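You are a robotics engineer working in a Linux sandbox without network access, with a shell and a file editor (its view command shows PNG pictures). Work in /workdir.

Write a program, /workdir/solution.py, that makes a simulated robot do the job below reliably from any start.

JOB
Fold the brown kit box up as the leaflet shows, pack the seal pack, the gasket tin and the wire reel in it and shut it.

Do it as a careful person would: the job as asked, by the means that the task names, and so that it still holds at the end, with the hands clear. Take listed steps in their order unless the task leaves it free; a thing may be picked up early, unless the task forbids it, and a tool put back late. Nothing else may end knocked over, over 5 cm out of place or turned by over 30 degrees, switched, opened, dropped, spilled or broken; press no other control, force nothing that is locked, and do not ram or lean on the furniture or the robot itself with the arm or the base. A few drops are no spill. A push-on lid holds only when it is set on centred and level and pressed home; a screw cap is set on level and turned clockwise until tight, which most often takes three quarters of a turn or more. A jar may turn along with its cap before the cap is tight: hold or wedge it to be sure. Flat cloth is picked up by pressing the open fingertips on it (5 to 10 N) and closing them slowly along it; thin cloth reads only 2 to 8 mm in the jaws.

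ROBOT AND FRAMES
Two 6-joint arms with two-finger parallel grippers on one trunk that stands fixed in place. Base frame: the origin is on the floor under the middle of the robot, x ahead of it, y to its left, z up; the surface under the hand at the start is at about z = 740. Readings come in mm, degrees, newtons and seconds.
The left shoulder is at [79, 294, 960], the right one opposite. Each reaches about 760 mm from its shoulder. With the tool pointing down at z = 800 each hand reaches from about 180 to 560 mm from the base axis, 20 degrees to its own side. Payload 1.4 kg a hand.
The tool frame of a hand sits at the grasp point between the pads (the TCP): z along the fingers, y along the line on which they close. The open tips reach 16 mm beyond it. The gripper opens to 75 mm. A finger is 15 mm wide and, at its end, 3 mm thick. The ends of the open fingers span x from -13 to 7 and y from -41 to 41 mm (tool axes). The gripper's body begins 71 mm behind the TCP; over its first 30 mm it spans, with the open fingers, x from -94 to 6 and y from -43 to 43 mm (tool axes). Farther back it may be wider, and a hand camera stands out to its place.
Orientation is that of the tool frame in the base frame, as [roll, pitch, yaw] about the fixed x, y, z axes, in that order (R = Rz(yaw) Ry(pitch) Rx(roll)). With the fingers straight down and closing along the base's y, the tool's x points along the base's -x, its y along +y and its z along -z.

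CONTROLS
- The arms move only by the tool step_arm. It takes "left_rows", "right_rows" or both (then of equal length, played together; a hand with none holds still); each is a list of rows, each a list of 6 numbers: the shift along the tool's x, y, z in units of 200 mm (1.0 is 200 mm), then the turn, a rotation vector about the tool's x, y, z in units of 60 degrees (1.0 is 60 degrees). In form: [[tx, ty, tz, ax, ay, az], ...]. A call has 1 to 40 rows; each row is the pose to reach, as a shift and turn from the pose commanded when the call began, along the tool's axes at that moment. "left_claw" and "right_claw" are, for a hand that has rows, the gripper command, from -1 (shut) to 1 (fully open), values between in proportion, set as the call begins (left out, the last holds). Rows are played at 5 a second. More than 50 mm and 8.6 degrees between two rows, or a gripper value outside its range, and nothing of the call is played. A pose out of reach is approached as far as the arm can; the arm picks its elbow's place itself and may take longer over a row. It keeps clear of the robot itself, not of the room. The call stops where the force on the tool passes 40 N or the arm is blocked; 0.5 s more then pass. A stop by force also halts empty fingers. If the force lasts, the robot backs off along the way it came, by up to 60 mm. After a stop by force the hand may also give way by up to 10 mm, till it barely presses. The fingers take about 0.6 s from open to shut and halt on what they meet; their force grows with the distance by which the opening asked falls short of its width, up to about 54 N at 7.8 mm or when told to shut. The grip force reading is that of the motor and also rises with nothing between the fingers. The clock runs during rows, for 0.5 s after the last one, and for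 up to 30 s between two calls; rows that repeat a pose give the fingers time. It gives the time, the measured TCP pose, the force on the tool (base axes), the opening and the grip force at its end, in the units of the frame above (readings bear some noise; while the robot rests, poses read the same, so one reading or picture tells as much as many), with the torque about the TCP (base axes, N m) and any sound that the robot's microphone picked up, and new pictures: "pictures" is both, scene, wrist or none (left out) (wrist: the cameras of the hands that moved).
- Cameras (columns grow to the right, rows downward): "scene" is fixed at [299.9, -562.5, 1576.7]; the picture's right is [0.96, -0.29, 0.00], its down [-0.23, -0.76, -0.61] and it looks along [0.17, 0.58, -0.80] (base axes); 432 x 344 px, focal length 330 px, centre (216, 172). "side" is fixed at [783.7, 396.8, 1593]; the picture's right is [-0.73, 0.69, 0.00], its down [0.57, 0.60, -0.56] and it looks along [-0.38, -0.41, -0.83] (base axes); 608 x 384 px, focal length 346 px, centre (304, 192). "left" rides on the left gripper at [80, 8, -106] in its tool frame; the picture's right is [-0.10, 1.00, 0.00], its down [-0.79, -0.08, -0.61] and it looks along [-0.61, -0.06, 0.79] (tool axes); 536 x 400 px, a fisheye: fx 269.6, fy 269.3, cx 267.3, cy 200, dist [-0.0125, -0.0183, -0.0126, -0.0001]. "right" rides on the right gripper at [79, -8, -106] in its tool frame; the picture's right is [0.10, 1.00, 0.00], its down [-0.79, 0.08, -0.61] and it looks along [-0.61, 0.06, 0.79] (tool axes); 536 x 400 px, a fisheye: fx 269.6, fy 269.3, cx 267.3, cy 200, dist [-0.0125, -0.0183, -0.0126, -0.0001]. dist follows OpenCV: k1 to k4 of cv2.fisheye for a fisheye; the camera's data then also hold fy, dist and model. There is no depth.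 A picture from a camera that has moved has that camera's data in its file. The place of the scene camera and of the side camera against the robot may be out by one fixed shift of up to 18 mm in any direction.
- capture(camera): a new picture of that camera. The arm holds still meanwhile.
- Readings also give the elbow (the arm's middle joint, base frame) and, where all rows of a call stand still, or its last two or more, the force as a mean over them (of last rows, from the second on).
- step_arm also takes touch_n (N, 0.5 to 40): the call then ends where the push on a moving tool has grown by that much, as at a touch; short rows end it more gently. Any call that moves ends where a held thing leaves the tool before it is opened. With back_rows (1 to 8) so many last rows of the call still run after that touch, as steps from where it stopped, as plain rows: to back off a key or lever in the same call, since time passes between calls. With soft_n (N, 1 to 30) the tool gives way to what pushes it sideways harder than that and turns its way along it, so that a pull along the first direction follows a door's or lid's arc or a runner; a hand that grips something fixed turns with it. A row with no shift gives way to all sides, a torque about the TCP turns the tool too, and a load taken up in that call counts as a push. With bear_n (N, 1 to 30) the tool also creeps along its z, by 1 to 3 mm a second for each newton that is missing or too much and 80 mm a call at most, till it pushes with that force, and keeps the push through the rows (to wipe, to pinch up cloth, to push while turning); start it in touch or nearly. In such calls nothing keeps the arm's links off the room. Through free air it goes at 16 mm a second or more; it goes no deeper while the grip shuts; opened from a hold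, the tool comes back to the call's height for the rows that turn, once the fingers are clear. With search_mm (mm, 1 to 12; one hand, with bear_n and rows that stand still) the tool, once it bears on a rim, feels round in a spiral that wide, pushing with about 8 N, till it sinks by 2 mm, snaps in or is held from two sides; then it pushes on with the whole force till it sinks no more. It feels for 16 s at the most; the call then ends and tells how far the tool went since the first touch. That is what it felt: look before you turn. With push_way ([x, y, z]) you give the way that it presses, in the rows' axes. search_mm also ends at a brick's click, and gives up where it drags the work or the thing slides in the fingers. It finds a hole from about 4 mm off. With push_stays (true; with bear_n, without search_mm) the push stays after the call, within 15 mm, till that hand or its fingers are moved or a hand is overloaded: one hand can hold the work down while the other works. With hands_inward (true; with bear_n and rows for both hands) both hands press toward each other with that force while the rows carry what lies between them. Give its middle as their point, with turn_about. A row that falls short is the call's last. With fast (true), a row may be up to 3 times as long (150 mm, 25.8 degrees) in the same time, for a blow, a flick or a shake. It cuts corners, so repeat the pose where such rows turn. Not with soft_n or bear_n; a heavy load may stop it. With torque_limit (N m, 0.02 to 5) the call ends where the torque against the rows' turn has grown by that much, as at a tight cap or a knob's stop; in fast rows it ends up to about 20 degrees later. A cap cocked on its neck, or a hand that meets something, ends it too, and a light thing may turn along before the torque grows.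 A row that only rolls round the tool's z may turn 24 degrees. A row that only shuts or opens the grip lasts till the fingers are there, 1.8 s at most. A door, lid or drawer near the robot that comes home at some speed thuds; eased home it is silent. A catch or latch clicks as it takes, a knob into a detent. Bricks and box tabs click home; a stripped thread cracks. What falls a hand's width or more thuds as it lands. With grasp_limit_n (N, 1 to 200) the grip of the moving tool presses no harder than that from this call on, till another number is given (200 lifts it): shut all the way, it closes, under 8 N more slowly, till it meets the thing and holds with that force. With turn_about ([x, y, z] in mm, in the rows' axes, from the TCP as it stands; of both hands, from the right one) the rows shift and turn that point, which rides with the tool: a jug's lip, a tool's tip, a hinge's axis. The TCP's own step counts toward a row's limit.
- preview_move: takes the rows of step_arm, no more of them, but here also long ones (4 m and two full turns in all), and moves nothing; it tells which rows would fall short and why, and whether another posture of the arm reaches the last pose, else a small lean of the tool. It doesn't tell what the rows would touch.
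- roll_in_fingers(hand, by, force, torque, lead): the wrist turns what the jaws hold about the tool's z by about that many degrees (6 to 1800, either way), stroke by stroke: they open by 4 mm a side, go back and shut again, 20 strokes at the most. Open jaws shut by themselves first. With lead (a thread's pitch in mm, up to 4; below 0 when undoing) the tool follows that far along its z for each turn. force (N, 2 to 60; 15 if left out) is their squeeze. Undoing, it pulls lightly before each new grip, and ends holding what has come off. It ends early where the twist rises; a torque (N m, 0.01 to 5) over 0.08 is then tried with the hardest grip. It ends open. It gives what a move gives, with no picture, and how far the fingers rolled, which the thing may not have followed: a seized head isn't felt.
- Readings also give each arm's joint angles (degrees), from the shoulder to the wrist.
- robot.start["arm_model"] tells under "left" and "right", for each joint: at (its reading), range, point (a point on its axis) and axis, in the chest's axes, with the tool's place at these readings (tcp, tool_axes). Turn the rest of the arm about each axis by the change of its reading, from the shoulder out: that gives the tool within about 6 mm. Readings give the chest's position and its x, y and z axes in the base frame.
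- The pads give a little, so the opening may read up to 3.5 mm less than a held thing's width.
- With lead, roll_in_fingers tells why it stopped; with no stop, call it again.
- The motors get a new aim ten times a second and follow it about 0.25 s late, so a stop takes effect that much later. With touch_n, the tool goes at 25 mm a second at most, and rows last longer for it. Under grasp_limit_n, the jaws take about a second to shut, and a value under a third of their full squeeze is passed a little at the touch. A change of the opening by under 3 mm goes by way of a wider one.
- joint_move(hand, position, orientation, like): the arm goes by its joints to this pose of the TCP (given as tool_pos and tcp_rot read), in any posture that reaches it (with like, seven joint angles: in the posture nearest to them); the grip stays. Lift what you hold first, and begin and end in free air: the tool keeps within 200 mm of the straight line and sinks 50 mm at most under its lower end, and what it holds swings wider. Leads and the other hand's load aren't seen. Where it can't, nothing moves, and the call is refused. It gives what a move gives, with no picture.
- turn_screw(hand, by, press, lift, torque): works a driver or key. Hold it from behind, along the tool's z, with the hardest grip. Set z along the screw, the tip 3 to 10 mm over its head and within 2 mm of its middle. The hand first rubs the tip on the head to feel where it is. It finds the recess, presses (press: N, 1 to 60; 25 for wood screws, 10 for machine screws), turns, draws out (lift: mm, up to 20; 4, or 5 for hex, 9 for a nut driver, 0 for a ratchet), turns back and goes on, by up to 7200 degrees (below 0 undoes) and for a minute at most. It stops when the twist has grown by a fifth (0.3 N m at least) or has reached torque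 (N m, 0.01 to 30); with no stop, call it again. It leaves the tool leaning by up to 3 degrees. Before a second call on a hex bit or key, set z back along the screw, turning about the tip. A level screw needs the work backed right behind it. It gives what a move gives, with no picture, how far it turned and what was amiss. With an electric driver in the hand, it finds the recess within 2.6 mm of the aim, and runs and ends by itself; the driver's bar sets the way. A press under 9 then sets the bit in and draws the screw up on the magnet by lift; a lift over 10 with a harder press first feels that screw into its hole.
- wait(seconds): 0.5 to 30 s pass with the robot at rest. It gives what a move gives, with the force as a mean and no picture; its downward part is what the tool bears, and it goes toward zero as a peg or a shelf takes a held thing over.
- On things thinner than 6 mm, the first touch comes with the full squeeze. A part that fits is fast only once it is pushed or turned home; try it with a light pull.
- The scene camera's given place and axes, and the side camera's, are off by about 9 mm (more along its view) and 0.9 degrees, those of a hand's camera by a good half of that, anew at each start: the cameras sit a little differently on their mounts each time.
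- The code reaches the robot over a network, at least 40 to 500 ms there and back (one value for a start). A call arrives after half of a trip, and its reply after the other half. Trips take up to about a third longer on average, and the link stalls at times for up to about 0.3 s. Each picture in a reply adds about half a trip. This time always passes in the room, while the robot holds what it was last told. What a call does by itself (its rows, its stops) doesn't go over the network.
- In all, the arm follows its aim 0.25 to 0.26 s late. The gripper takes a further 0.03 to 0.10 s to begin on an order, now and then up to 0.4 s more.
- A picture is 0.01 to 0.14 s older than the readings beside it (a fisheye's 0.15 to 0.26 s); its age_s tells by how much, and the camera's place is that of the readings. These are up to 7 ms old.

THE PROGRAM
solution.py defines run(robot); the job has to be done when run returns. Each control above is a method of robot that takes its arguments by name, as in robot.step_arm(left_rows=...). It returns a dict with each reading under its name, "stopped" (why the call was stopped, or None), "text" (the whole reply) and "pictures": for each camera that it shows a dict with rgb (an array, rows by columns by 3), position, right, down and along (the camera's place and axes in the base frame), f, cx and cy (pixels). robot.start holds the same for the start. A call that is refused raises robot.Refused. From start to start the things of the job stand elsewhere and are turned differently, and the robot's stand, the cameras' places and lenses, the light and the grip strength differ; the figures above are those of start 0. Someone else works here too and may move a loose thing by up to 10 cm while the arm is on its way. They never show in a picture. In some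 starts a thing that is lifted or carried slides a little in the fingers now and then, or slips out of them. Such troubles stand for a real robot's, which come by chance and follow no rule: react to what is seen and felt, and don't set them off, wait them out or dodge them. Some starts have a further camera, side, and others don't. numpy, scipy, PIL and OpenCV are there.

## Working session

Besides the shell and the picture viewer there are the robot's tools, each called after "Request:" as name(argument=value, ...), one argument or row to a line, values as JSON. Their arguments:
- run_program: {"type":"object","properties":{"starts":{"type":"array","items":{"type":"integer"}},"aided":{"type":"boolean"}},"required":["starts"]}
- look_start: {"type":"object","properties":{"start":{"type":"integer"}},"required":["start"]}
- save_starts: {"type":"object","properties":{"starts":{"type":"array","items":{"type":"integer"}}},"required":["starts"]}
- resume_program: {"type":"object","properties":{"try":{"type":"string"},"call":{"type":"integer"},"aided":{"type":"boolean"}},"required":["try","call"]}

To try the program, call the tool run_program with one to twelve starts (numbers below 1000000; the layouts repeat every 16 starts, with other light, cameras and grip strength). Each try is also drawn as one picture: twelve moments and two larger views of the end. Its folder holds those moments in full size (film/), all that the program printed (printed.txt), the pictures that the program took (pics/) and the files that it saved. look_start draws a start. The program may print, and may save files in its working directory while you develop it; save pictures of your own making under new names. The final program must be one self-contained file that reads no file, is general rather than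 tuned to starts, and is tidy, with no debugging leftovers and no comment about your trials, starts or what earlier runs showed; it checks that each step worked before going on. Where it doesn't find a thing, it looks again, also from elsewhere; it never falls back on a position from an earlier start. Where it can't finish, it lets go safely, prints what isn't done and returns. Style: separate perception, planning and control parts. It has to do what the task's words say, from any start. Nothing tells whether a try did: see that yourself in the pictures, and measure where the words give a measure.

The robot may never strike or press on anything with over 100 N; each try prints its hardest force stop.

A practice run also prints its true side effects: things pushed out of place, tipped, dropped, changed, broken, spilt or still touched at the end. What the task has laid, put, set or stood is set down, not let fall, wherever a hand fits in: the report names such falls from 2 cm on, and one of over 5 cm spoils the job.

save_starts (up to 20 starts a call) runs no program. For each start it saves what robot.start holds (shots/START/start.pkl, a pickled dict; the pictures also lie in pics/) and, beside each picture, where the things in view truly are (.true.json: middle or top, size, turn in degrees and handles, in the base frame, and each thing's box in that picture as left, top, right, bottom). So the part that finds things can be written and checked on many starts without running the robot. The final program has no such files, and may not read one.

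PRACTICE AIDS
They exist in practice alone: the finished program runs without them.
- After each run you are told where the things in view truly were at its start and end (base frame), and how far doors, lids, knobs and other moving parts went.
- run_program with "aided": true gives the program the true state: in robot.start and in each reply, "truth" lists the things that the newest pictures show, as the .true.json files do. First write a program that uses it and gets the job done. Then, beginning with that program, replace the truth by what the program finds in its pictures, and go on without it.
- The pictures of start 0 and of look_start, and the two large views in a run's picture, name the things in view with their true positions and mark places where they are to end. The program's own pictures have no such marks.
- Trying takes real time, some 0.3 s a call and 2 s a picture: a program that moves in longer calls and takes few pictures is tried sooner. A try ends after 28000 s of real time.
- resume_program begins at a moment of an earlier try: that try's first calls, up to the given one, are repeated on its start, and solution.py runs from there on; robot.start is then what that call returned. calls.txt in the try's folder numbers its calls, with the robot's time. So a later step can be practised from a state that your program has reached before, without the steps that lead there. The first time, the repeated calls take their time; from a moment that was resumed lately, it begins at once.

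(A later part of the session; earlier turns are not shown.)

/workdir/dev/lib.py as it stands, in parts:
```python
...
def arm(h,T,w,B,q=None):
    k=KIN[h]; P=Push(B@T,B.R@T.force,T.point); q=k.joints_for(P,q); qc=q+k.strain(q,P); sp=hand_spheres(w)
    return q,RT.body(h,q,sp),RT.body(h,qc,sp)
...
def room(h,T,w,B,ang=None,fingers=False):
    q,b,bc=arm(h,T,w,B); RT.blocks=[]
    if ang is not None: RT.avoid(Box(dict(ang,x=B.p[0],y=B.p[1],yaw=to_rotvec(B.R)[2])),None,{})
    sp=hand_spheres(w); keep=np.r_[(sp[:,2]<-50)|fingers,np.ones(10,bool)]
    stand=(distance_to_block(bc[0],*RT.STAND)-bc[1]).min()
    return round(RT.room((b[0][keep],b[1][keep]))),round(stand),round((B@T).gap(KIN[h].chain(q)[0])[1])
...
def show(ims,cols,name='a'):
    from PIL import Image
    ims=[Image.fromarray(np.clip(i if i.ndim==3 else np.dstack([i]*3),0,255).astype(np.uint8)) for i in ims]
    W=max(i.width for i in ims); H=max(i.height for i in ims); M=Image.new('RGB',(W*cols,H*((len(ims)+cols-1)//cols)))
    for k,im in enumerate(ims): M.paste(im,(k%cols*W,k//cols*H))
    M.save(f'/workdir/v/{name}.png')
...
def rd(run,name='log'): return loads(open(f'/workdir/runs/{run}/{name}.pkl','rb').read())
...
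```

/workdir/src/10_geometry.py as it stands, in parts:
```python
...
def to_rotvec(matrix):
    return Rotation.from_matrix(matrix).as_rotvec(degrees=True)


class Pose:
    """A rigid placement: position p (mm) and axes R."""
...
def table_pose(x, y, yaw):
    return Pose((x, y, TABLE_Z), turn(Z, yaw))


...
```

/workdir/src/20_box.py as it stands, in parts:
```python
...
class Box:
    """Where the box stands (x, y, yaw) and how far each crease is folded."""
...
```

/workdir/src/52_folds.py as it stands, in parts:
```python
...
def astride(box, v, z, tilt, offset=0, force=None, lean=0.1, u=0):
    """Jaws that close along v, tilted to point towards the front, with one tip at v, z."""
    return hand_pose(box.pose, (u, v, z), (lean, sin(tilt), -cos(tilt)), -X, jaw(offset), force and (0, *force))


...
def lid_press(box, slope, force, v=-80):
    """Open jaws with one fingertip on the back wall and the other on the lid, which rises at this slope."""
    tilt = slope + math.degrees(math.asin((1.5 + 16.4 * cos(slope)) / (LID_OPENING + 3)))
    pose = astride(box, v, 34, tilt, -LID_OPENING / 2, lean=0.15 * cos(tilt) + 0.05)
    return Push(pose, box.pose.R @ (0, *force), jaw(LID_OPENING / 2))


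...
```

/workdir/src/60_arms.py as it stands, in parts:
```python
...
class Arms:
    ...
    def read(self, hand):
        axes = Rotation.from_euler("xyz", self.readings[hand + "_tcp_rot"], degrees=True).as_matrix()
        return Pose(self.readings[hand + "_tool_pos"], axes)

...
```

Request:
resume_program(
  try="061_start6",
  call=68,
  aided=true,
)

```text
start 6: the program ran to its end; ended at 174 s after 24 calls; force stops 0; side effects: kit box flap is still touched; picture: runs/062_start6/film.png
truly, at the start (base frame, mm): brown kit box middle [422.0, -48.0, 741.0], turned -167.0 degrees; seal pack middle [295.0, 268.0, 750.0], turned -109.0 degrees; brown kit box inside top [423.0, -50.0, 743.0], turned -167.0 degrees; gasket tin middle [499.0, 295.0, 749.0], turned 12.0 degrees; wire reel middle [388.0, -380.0, 749.0], turned 29.0 degrees; brown kit box right back ear middle [339.0, -177.0, 741.0], turned to 0.0 degrees (shut 90.0, open 0.0); brown kit box inner wall middle [385.0, 109.0, 741.0], turned to 0.0 degrees (shut 90.0, open 0.0); brown kit box wall top middle [391.0, 82.0, 741.0], turned to -0.0 degrees (shut 90.0, open 0.0); brown kit box right lid wing middle [373.0, -276.0, 741.0], turned to 0.0 degrees (shut 90.0, open 0.0); brown kit box back wall middle [447.0, -151.0, 741.0], turned to -0.0 degrees (shut 90.0, open 0.0); brown kit box right side middle [314.0, -74.0, 741.0], turned to 0.0 degrees (shut 90.0, open 0.0); brown kit box front wall middle [398.0, 55.0, 741.0], turned to -0.0 degrees (shut 90.0, open 0.0); brown kit box lid middle [471.0, -250.0, 741.0], turned to 0.0 degrees (shut 90.0, open 0.0); brown kit box right front ear middle [289.0, 31.0, 741.0], turned to -0.0 degrees (shut 90.0, open 0.0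); brown kit box left front ear middle [505.0, 82.0, 741.0], turned to -0.0 degrees (shut 90.0, open 0.0); brown kit box left back ear middle [555.0, -125.0, 741.0], turned to 0.0 degrees (shut 90.0, open 0.0)
truly, at the end (base frame, mm): brown kit box middle [440.0, 31.0, 742.0], turned -177.0 degrees; seal pack middle [295.0, 268.0, 750.0], turned -109.0 degrees; brown kit box inside top [440.0, 29.0, 743.0], turned -177.0 degrees; gasket tin middle [499.0, 295.0, 749.0], turned 12.0 degrees; wire reel middle [399.0, -435.0, 749.0], turned 28.0 degrees; brown kit box right lid wing middle [351.0, -185.0, 742.0], turned to 0.1 degrees (shut 90.0, open 0.0); brown kit box lid middle [451.0, -176.0, 741.0], turned to -0.0 degrees (shut 90.0, open 0.0); brown kit box lid flap middle [457.0, -273.0, 741.0], turned to 0.0 degrees (shut 90.0, open 0.0); brown kit box right back ear middle [335.0, -81.0, 742.0], turned to 0.1 degrees (shut 90.0, open 0.0); brown kit box back wall middle [446.0, -76.0, 742.0], turned to 0.0 degrees (shut 90.0, open 0.0); brown kit box left lid wing middle [552.0, -174.0, 742.0], turned to 0.5 degrees (shut 90.0, open 0.0); brown kit box inner wall middle [432.0, 192.0, 742.0], turned to -0.0 degrees (shut 90.0, open 0.0); brown kit box left back ear middle [557.0, -69.0, 742.0], turned to 0.1 degrees (shut 90.0, open 0.0); brown kit box wall top middle [433.0, 165.0, 742.0], turned to 0.4 degrees (shut 90.0, open 0.0); brown kit box right front ear middle [324.0, 132.0, 742.0], turned to 0.1 degrees (shut 90.0, open 0.0); brown kit box right side middle [329.0, 25.0, 742.0], turned to 0.1 degrees (shut 90.0, open 0.0)
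truly, parts that move: brown kit box right back ear turns from 90 (shut) to 0 (open) degrees: 0 at the start, 0 to 0.1 on the way, 0.1 at the end; brown kit box inner wall turns from 90 (shut) to 0 (open) degrees: 0 at the start, 0 to 0 on the way, -0 at the end; brown kit box wall top turns from 90 (shut) to 0 (open) degrees: -0 at the start, -0 to 0.4 on the way, 0.4 at the end; brown kit box right lid wing turns from 90 (shut) to 0 (open) degrees: 0 at the start, 0 to 0.1 on the way, 0.1 at the end; brown kit box back wall turns from 90 (shut) to 0 (open) degrees: -0 at the start, -0 to -0 on the way, 0 at the end; brown kit box right side turns from 90 (shut) to 0 (open) degrees: 0 at the start, 0 to 0.1 on the way, 0.1 at the end; brown kit box front wall turns from 90 (shut) to 0 (open) degrees: -0 at the start, -0.1 to -0 on the way, -0 at the end; brown kit box lid turns from 90 (shut) to 0 (open) degrees: 0 at the start, 0 to 0 on the way, -0 at the end
reached 4
```

```bash
cd /workdir && cat runs/062_start6/dev.txt | cut -c1-200; cat > /tmp/a.py <<'E'
exec(open('dev/lib.py').read())
T=rd('062_start6','trace'); print([t.shape for t in T])
show([cv2.resize(i,None,fx=1.4,fy=1.4,interpolation=cv2.INTER_CUBIC) for i in T],3 if len(T)<4 else 2)
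E
python3 /tmp/a.py
```

```text
-280 50 [  -1.2 -281.1   47.6] [ 0.8 -0.7 -0.3] [-21.6  54.7 107.1  38.5  15.  -23.9] [2.8 0.4]
-280 40 [   0.5 -280.8   40.3] [-0.6 -0.1  0.5] [-21.5  55.3 107.8  34.5  15.1 -21.6] [0.9 0.3]
-280 32 [  -1.2 -280.6   33.2] [-0.2  0.8 -0.6] [-21.6  56.6 107.7  33.8  15.  -21.7] [1.9 0.4]
-280 26 [  -0.9 -280.4   27.1] [ 0.4  0.  -0.5] [-21.6  57.8 107.3  33.   15.  -21.9] [1.5 0.2]
-280 20 [  -0.9 -280.5   23.5] [-1.   0.4  2.4] [-21.6  58.6 106.9  32.8  15.1 -21.5] [3.7 0.7]
-280 14 [   0.7 -280.2   24.1] [-2.2 -0.8  5. ] [-21.5  59.  106.5  32.7  14.5 -20.5] [10.   1.7]
-255 50 [  -0.2 -257.4   48.9] [ 0.5 -1.2 -0.3] [-17.4  53.  109.9  29.8  14.8 -15.5] [2.6 0.4]
-255 40 [   0.6 -256.9   41.6] [-0.6 -1.   0.9] [-17.3  54.1 109.9  27.7  14.7 -15.1] [2.6 0.2]
-255 32 [  -0.4 -256.2   33.1] [-1.1 -0.1  0.5] [-17.2  55.7 109.6  26.6  14.7 -14.9] [1.8 0.2]
-255 26 [  -0.2 -255.7   26.3] [0.4 0.6 0.6] [-17.1  56.9 109.4  25.   14.7 -14.5] [0.8 0.1]
-255 20 [  -0.2 -255.7   23.8] [-1.4 -0.7  2.7] [-17.1  57.5 109.2  24.7  14.7 -14.1] [3.9 0.4]
-255 14 [   1.  -255.9   24.3] [-1.2 -0.4  5.5] [-17.2  57.9 108.6  25.4  14.2 -14. ] [10.4  1.1]
-205 50 [   0.4 -206.9   49.7] [-0.7 -0.2  0.3] [ -8.4  51.4 113.6  12.8  14.5   0.6] [2.  0.3]
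-205 40 [   0.4 -206.2   40.9] [-0.4  0.6  0. ] [ -8.3  53.1 113.2  11.2  14.5   1. ] [1.5 0.3]
-205 32 [   0.7 -205.3   32.7] [-0.3 -0.1  0.9] [ -8.2  54.7 112.9   9.4  14.5   1.6] [1.  0.3]
-205 26 [   1.1 -205.7   27.6] [-0.3  0.  -0.3] [ -8.2  55.8 112.3   9.1  14.5   1.4] [2.  0.3]
-205 20 [   1.  -205.4   26.1] [-0.2 -0.4  3.1] [ -8.2  56.2 112.    9.2  14.4   1.6] [6.2 0.7]
-205 14 [   2.1 -205.4   27.8] [-0.9 -1.3  6.3] [ -8.3  56.9 111.5   9.3  13.2   2.4] [13.6  2.2]
fast
[   1.5 -207.4   25.2]
== end 4 call 92 clock 174 real 42
[]Traceback (most recent call last):
  File "/tmp/a.py", line 3, in <module>
    show([cv2.resize(i,None,fx=1.4,fy=1.4,interpolation=cv2.INTER_CUBIC) for i in T],3 if len(T)<4 else 2)
    ~~~~^^^^^^^^^^^^^^^^^^^^^^^^^^^^^^^^^^^^^^^^^^^^^^^^^^^^^^^^^^^^^^^^^^^^^^^^^^^^^^^^^^^^^^^^^^^^^^^^^^
  File "<string>", line 27, in show
ValueError: max() iterable argument is empty
```

```bash
cd /workdir && cat > /tmp/a.py <<'E'
exec(open('dev/lib.py').read())
box=Box(dict(x=0,y=0,yaw=0)); box.pose=Pose()
P=[(-350,60,0),(-300,40,0),(-235,38,0),(-190,80,0),(-150,30,0),(-138,52,0),(-125,53,26),(-72,53,50)]
for B in (table_pose(430,20,0),table_pose(480,20,0),table_pose(319,74,1.5),table_pose(392,72,12),table_pose(340,40,-8),table_pose(435,-20,4)):
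    print(B.p,to_rotvec(B.R))
    for tilt,lean,u in ((70,.15,0),(70,.05,0),(70,.15,20)):
        o=[]
        for v,z,w in P:
            T=astride(box,v,z,tilt,0,(0,0),lean,u); q,b,bc=arm('right',T,w,B); r=room('right',T,w,B)
            o.append(f'{r[1]:3d}/{(b[0][:,2]-b[1]).min()-740:2.0f}/{r[2]}/{q[3]:3.0f}')
        print('  ',tilt,lean,u,' '.join(o))
    o=[]
    for sl in (48,36,24,14,0):
        T=lid_press(box,sl,(2,-3)); r=room('right',T,72,B); o.append(r[1:])
    print('   press',o)
E
python3 /tmp/a.py; for s in 1 4 6 7 8 9 10 15; do echo $s $(grep -o "at [0-9]*,[-0-9]*,[-0-9.]*" runs/061_start$s/dev.txt | head -19| cut -c4- | tr '\n' ' '); done
```

```text
[430.  20. 740.] [0. 0. 0.]
   70 0.15 0 110/47/1/ 86 109/30/0/ 69 110/28/0/ 40 109/70/0/ 23 111/20/0/ -4 109/42/0/ -6 109/37/0/-11 109/25/0/-27
   70 0.05 0 116/56/5/ 86 122/25/0/ 83 122/28/0/ 59 121/70/0/ 44 122/20/0/ 18 121/42/0/ 15 121/37/0/  9 121/25/0/-11
   70 0.15 20 128/52/2/ 86 129/30/0/ 71 130/28/0/ 42 129/70/0/ 25 130/20/0/ -1 129/42/0/ -3 129/37/0/ -7 129/25/0/-23
   press [(107, 0), (104, 0), (102, 0), (101, 0), (100, 0)]
[480.  20. 740.] [0. 0. 0.]
   70 0.15 0 129/53/3/ 86 139/30/0/ 76 159/28/0/ 45 159/70/0/ 29 160/20/0/  5 159/42/0/  3 159/37/0/ -2 159/25/0/-16
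   70 0.05 0 131/56/8/ 86 127/32/2/ 86 151/28/0/ 67 171/70/0/ 52 172/20/0/ 28 171/42/0/ 25 171/37/0/ 20 171/25/0/  1
   70 0.15 20 121/54/5/ 86 126/30/0/ 80 162/28/0/ 48 179/70/0/ 32 174/20/0/  9 179/42/0/  7 179/37/0/  3 174/25/0/-12
   press [(157, 0), (154, 0), (152, 0), (150, 0), (150, 0)]
[319.  74. 740.] [0.  0.  1.5]
   70 0.15 0  10/42/0/ 66  10/30/0/ 44   9/28/0/  6   6/70/0/-15  11/20/0/-46   5/42/0/-46   4/37/0/-50   3/25/0/-59
   70 0.05 0  23/37/0/ 74  22/27/0/ 56  21/28/0/ 25  19/70/0/  5  21/20/0/-27  17/42/0/-29  17/37/0/-34  16/25/0/-47
   70 0.15 20  30/44/0/ 67  30/30/0/ 45  29/28/0/  7  26/70/0/-12  29/20/0/-41  25/42/0/-41  24/37/0/-45  23/25/0/-54
   press [(1, 0), (-2, 0), (-5, 0), (-6, 0), (-7, 0)]
[392.  72. 740.] [ 0.  0. 12.]
   70 0.15 0 145/56/5/ 86 144/30/0/ 83 146/28/0/ 55 136/70/0/ 39 129/20/0/ 13 125/42/0/ 10 123/37/0/  5 112/25/0/-14
   70 0.05 0 147/56/10/ 86 141/34/4/ 86 154/28/0/ 74 150/70/0/ 60 142/20/0/ 36 139/42/0/ 33 137/37/0/ 27 125/25/0/  5
   70 0.15 20 139/56/6/ 86 134/30/0/ 86 164/28/0/ 58 156/70/0/ 41 149/20/0/ 16 145/42/0/ 14 142/37/0/  8 131/25/0/-10
   press [(105, 0), (98, 0), (91, 0), (86, 0), (79, 0)]
[340.  40. 740.] [ 0.  0. -8.]
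   70 0.15 0 -20/40/0/ 62 -11/30/0/ 40  -9/28/0/ -4 -20/70/0/-25  -1/20/0/-60 -12/42/2/-55 -10/37/1/-59  -6/25/0/-70
   70 0.05 0 -20/36/0/ 69 -14/25/0/ 50 -12/28/0/ 16 -11/70/0/ -7   2/20/0/-42  -4/42/0/-43  -2/37/0/-47   5/25/0/-59
   70 0.15 20 -20/42/0/ 63 -11/30/0/ 40  -4/28/0/ -2  -2/70/0/-23  10/20/0/-54   5/42/0/-54   7/37/0/-57  14/25/0/-65
   press [(-4, 0), (-4, 0), (-3, 0), (-1, 0), (3, 0)]
[435. -20. 740.] [0. 0. 4.]
   70 0.15 0 134/56/10/ 86 129/34/3/ 86 139/28/0/ 72 135/70/0/ 58 134/20/0/ 32 132/42/0/ 29 131/37/0/ 23 127/25/0/ -1
   70 0.05 0 136/56/14/ 86 132/36/8/ 86 137/26/1/ 86 148/70/0/ 75 146/20/0/ 53 145/42/0/ 50 144/37/0/ 45 140/25/0/ 20
   70 0.15 20 126/56/11/ 86 123/35/5/ 86 144/28/0/ 75 155/70/0/ 60 154/20/0/ 35 152/42/0/ 31 151/37/0/ 25 147/25/0/  2
   press [(124, 0), (120, 0), (116, 0), (113, 0), (110, 0)]
1 459,-6,-0.2 456,2,0.8 456,6,1.3 450,28,1.4 449,27,1.7 448,27,1.9 448,27,1.9 446,30,0.3 445,28,-0.6 443,25,1.6 442,25,1.6 442,24,1.5 401,51,1.5 382,74,8.6 389,76,9.4 388,75,9.4 386,74,8.7 392,74,13.4 391,72,12.1
4 425,13,0.5 420,13,-0.0 420,13,0.1 428,31,-2.4 426,30,-1.9 423,29,-1.7 421,30,-0.8 419,31,-5.5 420,29,-5.9 421,26,-4.4 420,27,-4.1 420,26,-4.1 427,26,-3.3 427,27,-3.2 428,25,-3.3 428,20,-4.0 428,21,-4.0 429,21,-4.1
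6 427,-1,4.7 426,3,2.7 423,10,3.5 423,10,3.7 422,23,2.6 421,23,2.7 421,23,2.7 421,23,2.8 419,24,4.6 419,27,2.6 419,25,1.9 415,21,4.1 414,22,4.3 416,21,4.3 376,40,1.1 386,43,1.5 383,43,1.7 383,42,1.6 382,43,0.8
7 431,10,4.3 430,7,3.0 428,6,2.6 430,23,0.8 429,23,1.1 429,23,1.1 429,24,1.5 429,26,-0.3 429,24,-0.7 428,24,-1.0 426,25,-0.7 426,23,-0.7 428,25,1.2 436,27,1.8 434,29,1.6 436,29,3.3 436,30,3.1 434,29,1.2 433,29,0.6
8 423,-12,2.1 425,-0,1.2 425,3,1.6 425,21,-0.1 425,20,0.1 424,21,0.1 423,20,0.2 422,23,-1.2 422,21,-1.4 424,19,0.6 423,19,0.7 423,17,0.6 429,18,0.8 429,18,0.6 430,18,2.0 437,16,5.9 436,14,4.5 433,10,2.9 433,9,3.3
9 437,7,-5.0 431,6,-3.1 430,6,-2.5 427,8,-2.0 428,24,-3.6 427,24,-3.5 427,24,-3.5 424,26,-1.3 424,29,-4.5 424,27,-4.7 424,24,-3.3 423,25,-3.2 424,23,-3.4 432,24,-3.0 434,24,-2.9 431,25,-2.9 432,24,-2.8 431,24,-2.9 430,19,-4.6
10 463,14,3.6 458,8,1.4 458,10,1.8 456,29,1.3 455,29,1.4 454,30,1.5 454,30,1.8 455,33,0.5 453,31,-0.3 452,29,0.6 451,30,0.7 452,29,0.5 430,45,1.0 439,47,1.5 436,49,1.5 436,48,1.8 434,48,-0.0 433,48,-0.9 433,48,-0.8
15 379,16,-2.6 377,15,-3.1 376,15,-3.1 371,29,-3.3 370,30,-3.3 370,31,-3.2 414,16,-0.7 414,17,-0.2 414,20,-1.2 413,18,-1.6 412,15,1.2 411,15,1.3 411,15,1.2 302,74,-4.1 313,76,-2.4 317,75,-2.1 313,75,-2.7 318,74,0.4 320,73,1.4
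```

```bash
cd /workdir && for s in 1 6 10 15 7; do echo START $s; sed -n '/== 6/,/== 8/p' runs/061_start$s/dev.txt | cut -c1-170 | grep -v "^  T[1-9]"; done; for s in 0 2 3 5 11 12; do echo $s $(grep -o "at [0-9]*,[-0-9]*,[-0-9.]*" runs/060_start$s/dev.txt | sed -n 10,17p| cut -c4- | tr '\n' ' '); done
```

```text
START 1
== 6 raise the front wall call 222 real 858
[236] t580 n2 q0.83 at 442,25,1.6 err -7.7,-8.3,-1.4 FW=6/7
[254] t618 n2 q0.80 at 442,24,1.5 err -7.1,-7.7,-1.5 FW=52/52 WT=23/38 IW=18/2
== 7 lock the inner wall call 254 real 951
  T0 [257] lock_front FW91 WT98 IW23 nFE93 nS91 d [0. 0. 0.] z0 L [31. 70. 30.] w52 F[ 1. -0.  5.] R [ -4. -40.  -3.] w0 F[-0.  2. 19.]
[276] t668 n4 q0.73 at 401,51,1.5 err -7.9,-7.2,-0.5 FW=52/52 WT=6/56 IW=94/41 nS=80/80 nFE=83/86 fS=79/79 fFE=43/86 fBE=88/76
[308] t735 n4 q0.77 at 382,74,8.6 err -7.1,-6.9,-1.4 FW=52/52 WT=4/52 IW=105/57 nS=80/87 nFE=69/86 fS=80/81 fFE=101/86 fBE=87/75
[329] t799 n4 q0.75 at 389,76,9.4 err -6.4,-7.1,-0.6 FW=89/90 WT=51/70 IW=101/108 nS=88/88 nFE=82/90 fS=88/88 fFE=78/90 fBE=86/75
  # 339 ['heard: click, click']
[346] t855 n2 q0.75 at 388,75,9.4 err -6.8,-7.6,-1.6 FW=89/90 WT=56/80 IW=101/99 nS=88/89 nFE=84/90 fS=89/89 fFE=81/90 fBE=85/74
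== 8 raise the back wall call 346 real 1367
START 6
== 6 raise the front wall call 250 real 905
[264] t604 n2 q0.72 at 414,22,4.3 err -9.6,13.8,1.3 FW=8/7
[286] t651 n4 q0.62 at 416,21,4.3 err -8.5,12.9,1.3 FW=52/53 WT=39/36 IW=-1/2
== 7 lock the inner wall call 286 real 1020
  T0 [289] lock_front FW90 WT92 IW20 nFE98 nS92 d [0. 0. 0.] z0 L [34. 68. 37.] w52 F[-0.  0.  7.] R [ -2. -38.   1.] w0 F[-3. -2. 22.]
[308] t696 n4 q0.57 at 376,40,1.1 err -9.5,13.0,2.1 FW=45/54 WT=93/55 IW=-1/33 nS=77/78 nFE=83/85 fS=79/79 fFE=39/85 fBE=87/77
  # 324 ['heard: click, click']
[335] t751 n2 q0.76 at 386,43,1.5 err -9.3,13.6,1.5 FW=90/90 WT=61/80 IW=100/99 nS=89/89 nFE=84/90 fS=89/89 fFE=81/90 fBE=87/77
== 8 raise the back wall call 335 real 1209
START 10
== 6 raise the front wall call 206 real 812
[220] t535 n2 q0.86 at 451,30,0.7 err -3.7,2.7,0.7 FW=7/6 nW=-4/0
[238] t572 n2 q0.71 at 452,29,0.5 err -3.2,1.8,0.5 FW=52/52 WT=31/37 IW=9/2
== 7 lock the inner wall call 238 real 909
  T0 [241] lock_front FW91 WT98 IW26 nFE93 nS91 d [0. 0. 0.] z0 L [32. 70. 29.] w52 F[-0. -0.  5.] R [ -3. -40.   0.] w0 F[-1. -1. 20.]
[260] t619 n4 q0.66 at 430,45,1.0 err -3.2,2.6,-0.0 FW=50/53 WT=85/56 IW=13/46 nS=79/80 nFE=100/86 fS=80/79 fFE=78/86
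  # 276 ['heard: click, click']
[287] t674 n2 q0.81 at 439,47,1.5 err -2.5,2.5,0.5 FW=89/90 WT=61/80 IW=100/99 nS=87/89 nFE=83/90 fS=89/89 fFE=83/90
== 8 raise the back wall call 287 real 1088
START 15
== 6 raise the front wall call 208 real 929
[222] t627 n2 q0.81 at 411,15,1.3 err -6.2,1.2,0.3 FW=6/6 LID=10/14
[240] t672 n2 q0.69 at 411,15,1.2 err -5.8,1.4,0.2 FW=53/52 WT=43/38 IW=-0/5 LID=11/14 fW=4/0
== 7 lock the inner wall call 240 real 1043
  T0 [243] lock_front FW91 WT98 IW32 nFE92 nS91 d [0. 0. 0.] z0 L [32. 70. 28.] w52 F[ 0. -1.  5.] R [  3. -37.   3.] w0 F[-1. -1. 21.]
[262] t726 n4 q0.70 at 302,74,-4.1 err -4.7,-1.0,0.9 FW=50/52 WT=101/56 IW=-0/50 LID=15/19 nS=79/80 nFE=89/85 fS=80/80 fFE=78/84 fBE=84/74
SKIP press
[284] t790 n4 q0.71 at 313,76,-2.4 err -5.6,0.6,0.6 FW=90/90 WT=53/75 IW=92/104 nS=87/88 nFE=82/90 fS=88/89 fFE=83/90
  # 288 ['heard: click, click']
[299] t845 n2 q0.69 at 317,75,-2.1 err -4.5,0.0,0.9 FW=90/90 WT=54/80 IW=95/99 nS=86/89 nFE=78/90 fS=91/91 fFE=85/90 fBE=86/77
== 8 raise the back wall call 299 real 1370
START 7
== 6 raise the front wall call 206 real 876
[220] t621 n2 q0.86 at 426,25,-0.7 err -2.1,-9.3,-1.7 FW=6/6 LID=10/13
[241] t669 n2 q0.68 at 426,23,-0.7 err -2.2,-10.9,-1.7 FW=57/57 WT=28/35 IW=9/2 LID=10/14
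== 7 lock the inner wall call 241 real 984
  T0 [244] lock_front FW91 WT88 IW16 nFE104 nS92 d [0. 0. 0.] z0 L [32. 70. 44.] w52 F[ 1.  1. 12.] R [ -3. -40.   0.] w0 F[-0. -1. 19.]
[273] t741 n4 q0.69 at 428,25,1.2 err -0.8,-10.3,-1.8 FW=64/57 WT=-8/56 IW=95/34 LID=12/15 nS=79/79 nFE=54/86 fS=79/80 fFE=101/86
  # 289 ['heard: click, click']
[300] t805 n2 q0.84 at 436,27,1.8 err -1.4,-10.2,-2.2 FW=89/90 WT=57/80 IW=93/99 LID=12/16 nS=88/89 nFE=84/90 fS=89/89 fFE=96/90
== 8 raise the back wall call 300 real 1227
0 477,31,-4.3 476,30,-3.8 476,30,-3.7 476,30,-3.8 476,28,-3.4 478,28,-3.5 473,28,-5.9 473,28,-6.1
2 418,20,-5.7 418,18,-6.0 418,16,-5.0 418,17,-4.8 418,17,-4.9 418,16,-4.9 414,17,-4.4 415,17,-4.5
3 426,14,-0.9 425,14,-0.7 425,13,-0.8 426,13,-0.9 424,14,-0.7 424,14,-0.7
5 462,23,-3.5 462,23,-3.5 462,22,-3.7 462,22,-3.8 460,23,-3.2 458,22,-2.7
11 413,18,-1.0 414,17,-1.2 414,15,0.2 413,15,0.6 414,14,0.3 411,12,1.5 409,22,1.7 409,15,2.3
12 421,33,0.0 421,32,-0.0 415,28,2.1 416,30,1.9 415,31,1.5 415,32,1.3 415,32,1.2 415,32,1.0
```

```bash
cd /workdir && for s in 15 10 6 7 4 8 9; do echo START $s; sed -n '/== 7/,/== 8/p' runs/061_start$s/dev.txt | cut -c1-165 | sed 's/lock_front//' | head -13; done
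```

```text
START 15
== 7 lock the inner wall call 240 real 1043
  T0 [243]  FW91 WT98 IW32 nFE92 nS91 d [0. 0. 0.] z0 L [32. 70. 28.] w52 F[ 0. -1.  5.] R [  3. -37.   3.] w0 F[-1. -1. 21.]
  T1 [245] squeeze FW90 WT97 IW61 nFE90 nS90 d [0. 0. 0.] z0 L [32. 74. 26.] w20 F[ 3. -1. -0.] R [  3. -37.   3.] w0 F[-1.  0. 20.]
  T2 [247] squeeze FW90 WT78 IW89 nFE90 nS89 d [0. 0. 0.] z0 L [32. 75. 27.] w15 F[1. 2. 1.] R [  3. -37.   3.] w0 F[-0.  0. 22.]
  T3 [249] squeeze FW89 WT79 IW88 nFE90 nS88 d [0. 0. 0.] z0 L [32. 76. 27.] w15 F[0. 1. 1.] R [  3. -37.   3.] w0 F[-1.  0. 20.]
  T4 [252]  FW88 WT76 IW72 nFE89 nS88 d [0. 2. 0.] z1 L [33. 74. 27.] w30 F[ 0. -1.  2.] R [  1. -38.  42.] w0 F[-0.  0. -0.]
  T5 [254]  FW87 WT72 IW65 nFE89 nS88 d [-4. 16.  0.] z29 L [29. 78. 76.] w30 F[-0.  0. -0.] R [  1. -38.  42.] w0 F[ 0.  0. -0.]
[262] t726 n4 q0.70 at 302,74,-4.1 err -4.7,-1.0,0.9 FW=50/52 WT=101/56 IW=-0/50 LID=15/19 nS=79/80 nFE=89/85 fS=80/80 fFE=78/84 fBE=84/74
  T6 [265]  FW86 WT71 IW63 nFE89 nS88 d [0. 0. 0.] z0 L [29. 67. 23.] w46 F[-0.  1.  1.] R [  1. -40.   2.] w0 F[-1. -1. 22.]
  T7 [267] squeeze FW90 WT76 IW92 nFE91 nS88 d [0. 0. 0.] z0 L [29. 79. 23.] w16 F[1. 1. 0.] R [  1. -40.   2.] w0 F[-1. -2. 22.]
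  T8 [269] squeeze FW90 WT71 IW109 nFE90 nS88 d [1. 0. 0.] z0 L [30. 81. 24.] w8 F[ 1.  1. -3.] R [  2. -40.   3.] w0 F[-3. -1. 21.]
  T9 [271] squeeze FW90 WT72 IW108 nFE90 nS88 d [1. 0. 0.] z0 L [30. 82. 24.] w9 F[ 1.  0. -1.] R [  3. -40.   3.] w0 F[-2. -2. 22.]
SKIP press
START 10
== 7 lock the inner wall call 238 real 909
  T0 [241]  FW91 WT98 IW26 nFE93 nS91 d [0. 0. 0.] z0 L [32. 70. 29.] w52 F[-0. -0.  5.] R [ -3. -40.   0.] w0 F[-1. -1. 20.]
  T1 [243] squeeze FW90 WT98 IW59 nFE90 nS90 d [0. 0. 0.] z0 L [32. 75. 26.] w19 F[-1.  1.  2.] R [ -3. -40.   0.] w0 F[-1. -0. 20.]
  T2 [245] squeeze FW89 WT82 IW82 nFE90 nS89 d [0. 0. 0.] z0 L [32. 76. 28.] w15 F[2. 2. 1.] R [ -3. -40.   0.] w0 F[-1. -0. 20.]
  T3 [247] squeeze FW89 WT84 IW82 nFE90 nS89 d [0. 0. 0.] z0 L [32. 76. 28.] w15 F[1. 0. 2.] R [ -3. -40.   0.] w0 F[-1. -0. 20.]
  T4 [250]  FW88 WT79 IW65 nFE89 nS88 d [-1.  6. -1.] z1 L [33. 76. 27.] w30 F[-1. -0.  0.] R [ -6. -40.  43.] w0 F[-0.  0. -1.]
  T5 [252]  FW86 WT70 IW57 nFE89 nS88 d [-4. 14. -1.] z24 L [30. 77. 75.] w30 F[-2.  1. -1.] R [ -6. -40.  43.] w0 F[-0. -0.  1.]
[260] t619 n4 q0.66 at 430,45,1.0 err -3.2,2.6,-0.0 FW=50/53 WT=85/56 IW=13/46 nS=79/80 nFE=100/86 fS=80/79 fFE=78/86
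  T6 [263]  FW87 WT73 IW61 nFE89 nS87 d [0. 0. 0.] z0 L [29. 65. 18.] w46 F[-0.  1.  1.] R [  1. -43.   0.] w0 F[-2. -1. 21.]
  T7 [265] squeeze FW90 WT76 IW93 nFE91 nS88 d [0. 0. 0.] z0 L [29. 78. 19.] w16 F[-1.  3.  0.] R [  1. -43.   0.] w0 F[-2. -1. 22.]
  T8 [267] squeeze FW90 WT72 IW108 nFE90 nS88 d [0. 0. 0.] z0 L [30. 81. 20.] w8 F[ 2. -1.  1.] R [  1. -43.   0.] w0 F[-2. -2. 21.]
  T9 [269] squeeze FW90 WT72 IW108 nFE90 nS88 d [0. 0. 0.] z0 L [30. 81. 20.] w9 F[ 1. -0. -0.] R [  1. -42.   0.] w0 F[-1. -1. 21.]
  T10 [272] press_tabs FW90 WT72 IW108 nFE90 nS88 d [-1.  1. -1.] z1 L [29. 81. 20.] w9 F[1. 0. 0.] R [-49.  87.  61.] w0 F[-1. -2.  2.]
START 6
== 7 lock the inner wall call 286 real 1020
  T0 [289]  FW90 WT92 IW20 nFE98 nS92 d [0. 0. 0.] z0 L [34. 68. 37.] w52 F[-0.  0.  7.] R [ -2. -38.   1.] w0 F[-3. -2. 22.]
  T1 [291] squeeze FW90 WT98 IW59 nFE90 nS90 d [0. 0. 0.] z0 L [33. 75. 34.] w16 F[ 2. -0.  3.] R [ -2. -38.   1.] w0 F[-2. -1. 21.]
  T2 [293] squeeze FW90 WT95 IW63 nFE90 nS90 d [0. 0. 0.] z0 L [34. 76. 33.] w16 F[-0.  2.  3.] R [ -2. -38.   1.] w0 F[-2. -1. 22.]
  T3 [295] squeeze FW90 WT96 IW62 nFE90 nS90 d [0. 0. 0.] z0 L [34. 76. 33.] w16 F[-1.  1.  3.] R [ -2. -38.   1.] w0 F[-4. -2. 20.]
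  T4 [298]  FW88 WT86 IW52 nFE90 nS89 d [-1.  4. -1.] z0 L [34. 76. 33.] w28 F[-1.  1.  2.] R [ -5. -39.  42.] w0 F[ 0.  1. -1.]
  T5 [300]  FW87 WT80 IW47 nFE89 nS88 d [-5. 14. -1.] z24 L [31. 77. 75.] w30 F[-1.  0. -1.] R [ -5. -39.  42.] w0 F[-1.  0. -0.]
[308] t696 n4 q0.57 at 376,40,1.1 err -9.5,13.0,2.1 FW=45/54 WT=93/55 IW=-1/33 nS=77/78 nFE=83/85 fS=79/79 fFE=39/85 fBE=87/77
  T6 [311]  FW90 WT83 IW49 nFE92 nS88 d [0. 0. 0.] z0 L [31. 67. 21.] w46 F[-0. -0.  1.] R [  1. -42.   1.] w0 F[-1. -1. 20.]
  T7 [313] squeeze FW90 WT91 IW69 nFE90 nS89 d [ 0. -1.  0.] z0 L [31. 80. 22.] w20 F[-1.  1.  0.] R [  1. -42.   1.] w0 F[ 1. -1. 21.]
  T8 [315] squeeze FW90 WT70 IW110 nFE90 nS89 d [ 0. -1.  0.] z0 L [32. 84. 24.] w8 F[ 1.  2. -1.] R [  1. -42.   1.] w0 F[-1. -1. 22.]
  T9 [317] squeeze FW90 WT71 IW109 nFE90 nS88 d [ 0. -1.  0.] z0 L [32. 84. 24.] w9 F[ 0.  2. -1.] R [  1. -42.   1.] w0 F[-1. -1. 21.]
  T10 [320] press_tabs FW90 WT71 IW109 nFE90 nS88 d [ 0. -1.  0.] z1 L [32. 83. 24.] w9 F[ 0. -0.  0.] R [-46.  85.  60.] w0 F[ 0. -1.  1.]
START 7
== 7 lock the inner wall call 241 real 984
  T0 [244]  FW91 WT88 IW16 nFE104 nS92 d [0. 0. 0.] z0 L [32. 70. 44.] w52 F[ 1.  1. 12.] R [ -3. -40.   0.] w0 F[-0. -1. 19.]
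  T1 [246] squeeze FW90 WT91 IW36 nFE93 nS89 d [0. 0. 0.] z0 L [32. 70. 44.] w26 F[2. 1. 8.] R [ -3. -40.   0.] w0 F[-0. -0. 20.]
  T2 [248] squeeze FW90 WT97 IW61 nFE90 nS90 d [0. 0. 0.] z0 L [32. 77. 43.] w12 F[-1.  1.  7.] R [ -3. -40.   0.] w0 F[-1.  0. 20.]
  T3 [250] squeeze FW90 WT97 IW61 nFE90 nS90 d [0. 0. 0.] z0 L [32. 77. 43.] w12 F[-1.  1.  8.] R [ -3. -40.   0.] w0 F[-0.  0. 20.]
  T4 [253] press_tabs FW90 WT97 IW61 nFE90 nS90 d [1. 0. 0.] z0 L [32. 77. 43.] w12 F[-2.  1.  8.] R [-49.  87.  60.] w0 F[0. 1. 0.]
  T5 [255] press_tabs FW90 WT97 IW61 nFE90 nS90 d [1. 0. 0.] z0 L [32. 77. 42.] w12 F[-2.  1. 13.] R [-49.  86.  56.] w0 F[-0. -2.  9.]
  T6 [257] press_tabs FW90 WT97 IW61 nFE90 nS90 d [1. 0. 0.] z0 L [32. 78. 42.] w12 F[-2.  2. 17.] R [-50.  86.  54.] w0 F[ 0.  0. 11.]
  T7 [259] press_tabs FW90 WT97 IW61 nFE90 nS90 d [1. 0. 0.] z1 L [31. 77. 38.] w13 F[-1. -1. 20.] R [-50.  85.  52.] w0 F[-1. -2. 16.]
  T8 [261] press_tabs FW90 WT97 IW61 nFE90 nS90 d [1. 0. 0.] z0 L [32. 76. 40.] w13 F[-2.  1.  8.] R [-50.  12.  71.] w0 F[ 0.  0. -1.]
  T9 [263]  FW87 WT85 IW47 nFE89 nS88 d [1. 1. 0.] z1 L [34. 75. 39.] w30 F[-1.  0.  2.] R [-51.  12.  71.] w0 F[ 0.  0. -0.]
  T10 [265]  FW62 WT59 IW35 nFE86 nS79 d [-4.  2.  1.] z1 L [29. 78. 74.] w30 F[-0.  1.  0.] R [-51.  12.  71.] w0 F[ 1. -0. -1.]
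[273] t741 n4 q0.69 at 428,25,1.2 err -0.8,-10.3,-1.8 FW=64/57 WT=-8/56 IW=95/34 LID=12/15 nS=79/79 nFE=54/86 fS=79/80 fFE=101/86
START 4
== 7 lock the inner wall call 258 real 1092
  T0 [261]  FW90 WT95 IW40 nFE93 nS90 d [0. 0. 0.] z0 L [32. 70. 23.] w52 F[ 2. -1.  3.] R [ -6. -42.  -4.] w0 F[ 0.  1. 20.]
  T1 [263] squeeze FW89 WT96 IW63 nFE90 nS90 d [0. 0. 0.] z0 L [32. 73. 21.] w21 F[-2.  1. -0.] R [ -6. -42.  -4.] w0 F[-2.  2. 20.]
  T2 [265] squeeze FW90 WT69 IW111 nFE90 nS88 d [1. 0. 0.] z0 L [32. 78. 24.] w9 F[ 1. -0.  0.] R [ -6. -42.  -4.] w0 F[-0.  0. 20.]
  T3 [267] squeeze FW90 WT70 IW110 nFE90 nS88 d [1. 0. 0.] z0 L [32. 78. 24.] w9 F[ 1.  0. -1.] R [ -6. -42.  -4.] w0 F[ 0.  2. 20.]
  T4 [270] press_tabs FW90 WT70 IW110 nFE90 nS88 d [0. 0. 0.] z0 L [32. 78. 24.] w9 F[-0. -1.  1.] R [-50.  86.  60.] w0 F[-1. -1.  2.]
  T5 [272] press_tabs FW90 WT77 IW103 nFE90 nS89 d [0. 0. 0.] z1 L [31. 79. 23.] w9 F[-1.  0.  3.] R [-51.  86.  55.] w0 F[-1. -3.  9.]
  # 274 ['heard: click, click']
  T6 [274] press_tabs FW90 WT82 IW99 nFE90 nS89 d [0. 0. 0.] z0 L [31. 80. 22.] w9 F[-0. -0. 11.] R [-53.  86.  52.] w0 F[ 0. -1. 12.]
  T7 [276] press_tabs FW90 WT82 IW99 nFE90 nS89 d [0. 0. 0.] z1 L [32. 78. 23.] w9 F[-1.  1.  0.] R [-48.  10.  70.] w0 F[-0. -0. -0.]
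  T8 [278]  FW90 WT81 IW98 nFE90 nS89 d [0. 0. 0.] z0 L [32. 78. 24.] w30 F[ 0.  0. -0.] R [-48.  10.  69.] w0 F[ 0.  0. -0.]
  T9 [280]  FW90 WT81 IW98 nFE90 nS89 d [0. 0. 0.] z0 L [31. 77. 76.] w30 F[-3.  2. -1.] R [-48.  10.  69.] w0 F[-0.  0. -0.]
[285] t787 n2 q0.84 at 427,26,-3.3 err -6.7,-18.4,-3.3 FW=88/90 WT=59/81 IW=86/98 nS=88/89 nFE=85/90 fS=92/91 fFE=85/90
START 8
== 7 lock the inner wall call 265 real 1053
  T0 [268]  FW90 WT98 IW30 nFE92 nS90 d [0. 0. 0.] z0 L [32. 68. 25.] w52 F[ 1. -1.  4.] R [ -5. -40.  -4.] w0 F[ 0.  1. 20.]
  T1 [270] squeeze FW90 WT97 IW61 nFE90 nS90 d [0. 0. 0.] z0 L [32. 74. 23.] w21 F[-1.  2. -2.] R [ -5. -40.  -4.] w0 F[ 1.  0. 21.]
  T2 [272] squeeze FW90 WT71 IW110 nFE90 nS88 d [ 0. -1.  0.] z0 L [32. 79. 25.] w9 F[ 1. -1.  1.] R [ -4. -40.  -4.] w0 F[-0.  1. 21.]
  T3 [274] squeeze FW90 WT71 IW109 nFE90 nS88 d [ 0. -1.  0.] z0 L [31. 79. 25.] w9 F[ 0. -0.  1.] R [ -4. -41.  -4.] w0 F[ 1.  1. 20.]
SKIP press
  T4 [277]  FW90 WT75 IW104 nFE90 nS88 d [0. 0. 0.] z1 L [31. 79. 25.] w30 F[0. 1. 0.] R [ -8. -41.  42.] w0 F[-1.  0. -0.]
  T5 [279]  FW90 WT75 IW104 nFE90 nS88 d [0. 0. 0.] z1 L [30. 80. 75.] w30 F[ 0. -1. -0.] R [ -8. -41.  42.] w0 F[0. 0. 0.]
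[287] t720 n4 q0.79 at 429,18,0.8 err -10.4,-13.7,-1.2 FW=89/90 WT=60/75 IW=104/104 nS=87/88 nFE=84/90 fS=91/90 fFE=82/90
  T6 [290]  FW90 WT78 IW102 nFE90 nS88 d [0. 0. 0.] z0 L [25. 65. 15.] w46 F[-1.  0. -1.] R [ -3. -43.  -3.] w0 F[ 1.  2. 19.]
  T7 [292] squeeze FW90 WT80 IW101 nFE90 nS89 d [0. 0. 0.] z0 L [29. 79. 19.] w9 F[ 2. -1. -0.] R [ -3. -43.  -3.] w0 F[-1.  1. 18.]
  T8 [294] squeeze FW90 WT80 IW101 nFE90 nS89 d [0. 0. 0.] z0 L [29. 79. 19.] w9 F[ 2. -0.  0.] R [ -3. -43.  -3.] w0 F[ 1.  1. 20.]
  T9 [296] squeeze FW90 WT80 IW101 nFE90 nS89 d [0. 0. 0.] z0 L [29. 79. 19.] w9 F[ 2. -0. -0.] R [ -3. -43.  -3.] w0 F[ 0.  1. 18.]
START 9
== 7 lock the inner wall call 257 real 942
  T0 [260]  FW91 WT98 IW27 nFE92 nS91 d [0. 0. 0.] z0 L [32. 71. 29.] w52 F[1. 0. 4.] R [ -4. -41.  -1.] w0 F[-0.  0. 19.]
  T1 [262] squeeze FW89 WT97 IW62 nFE90 nS90 d [0. 0. 0.] z0 L [32. 74. 25.] w20 F[ 4. -1.  1.] R [ -4. -41.  -1.] w0 F[-1.  0. 20.]
  T2 [264] squeeze FW90 WT72 IW109 nFE90 nS88 d [0. 0. 0.] z0 L [32. 79. 26.] w9 F[ 2. -0.  4.] R [ -4. -41.  -1.] w0 F[-1.  0. 19.]
  T3 [266] squeeze FW90 WT72 IW108 nFE90 nS88 d [0. 0. 0.] z0 L [32. 79. 26.] w9 F[ 2. -1.  1.] R [ -4. -41.  -1.] w0 F[ 0.  0. 20.]
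SKIP press
  T4 [269]  FW90 WT75 IW104 nFE90 nS88 d [0. 0. 0.] z0 L [32. 79. 26.] w30 F[-1. -0.  0.] R [ -7. -42.  44.] w0 F[-1. -0.  1.]
  T5 [271]  FW90 WT75 IW104 nFE90 nS88 d [0. 0. 0.] z0 L [31. 79. 77.] w30 F[ 0.  1. -2.] R [ -7. -42.  44.] w0 F[ 0. -1. -1.]
[279] t651 n4 q0.80 at 432,24,-3.0 err -10.0,-4.7,-1.0 FW=90/90 WT=54/75 IW=96/104 nS=88/88 nFE=82/90 fS=91/91 fFE=84/90
  T6 [282]  FW90 WT78 IW101 nFE90 nS89 d [0. 0. 0.] z0 L [27. 64. 14.] w46 F[-2.  1.  0.] R [ -1. -40.  -1.] w0 F[-0.  1. 19.]
  # 284 ['heard: click, click']
  T7 [284] squeeze FW90 WT80 IW100 nFE90 nS89 d [0. 0. 0.] z0 L [30. 79. 20.] w9 F[-0.  0.  0.] R [ -1. -40.  -1.] w0 F[-0. -0. 20.]
  T8 [286] squeeze FW90 WT80 IW100 nFE90 nS89 d [0. 0. 0.] z0 L [30. 79. 20.] w9 F[ 0. -0.  0.] R [ -1. -40.  -1.] w0 F[-0. -0. 20.]
```

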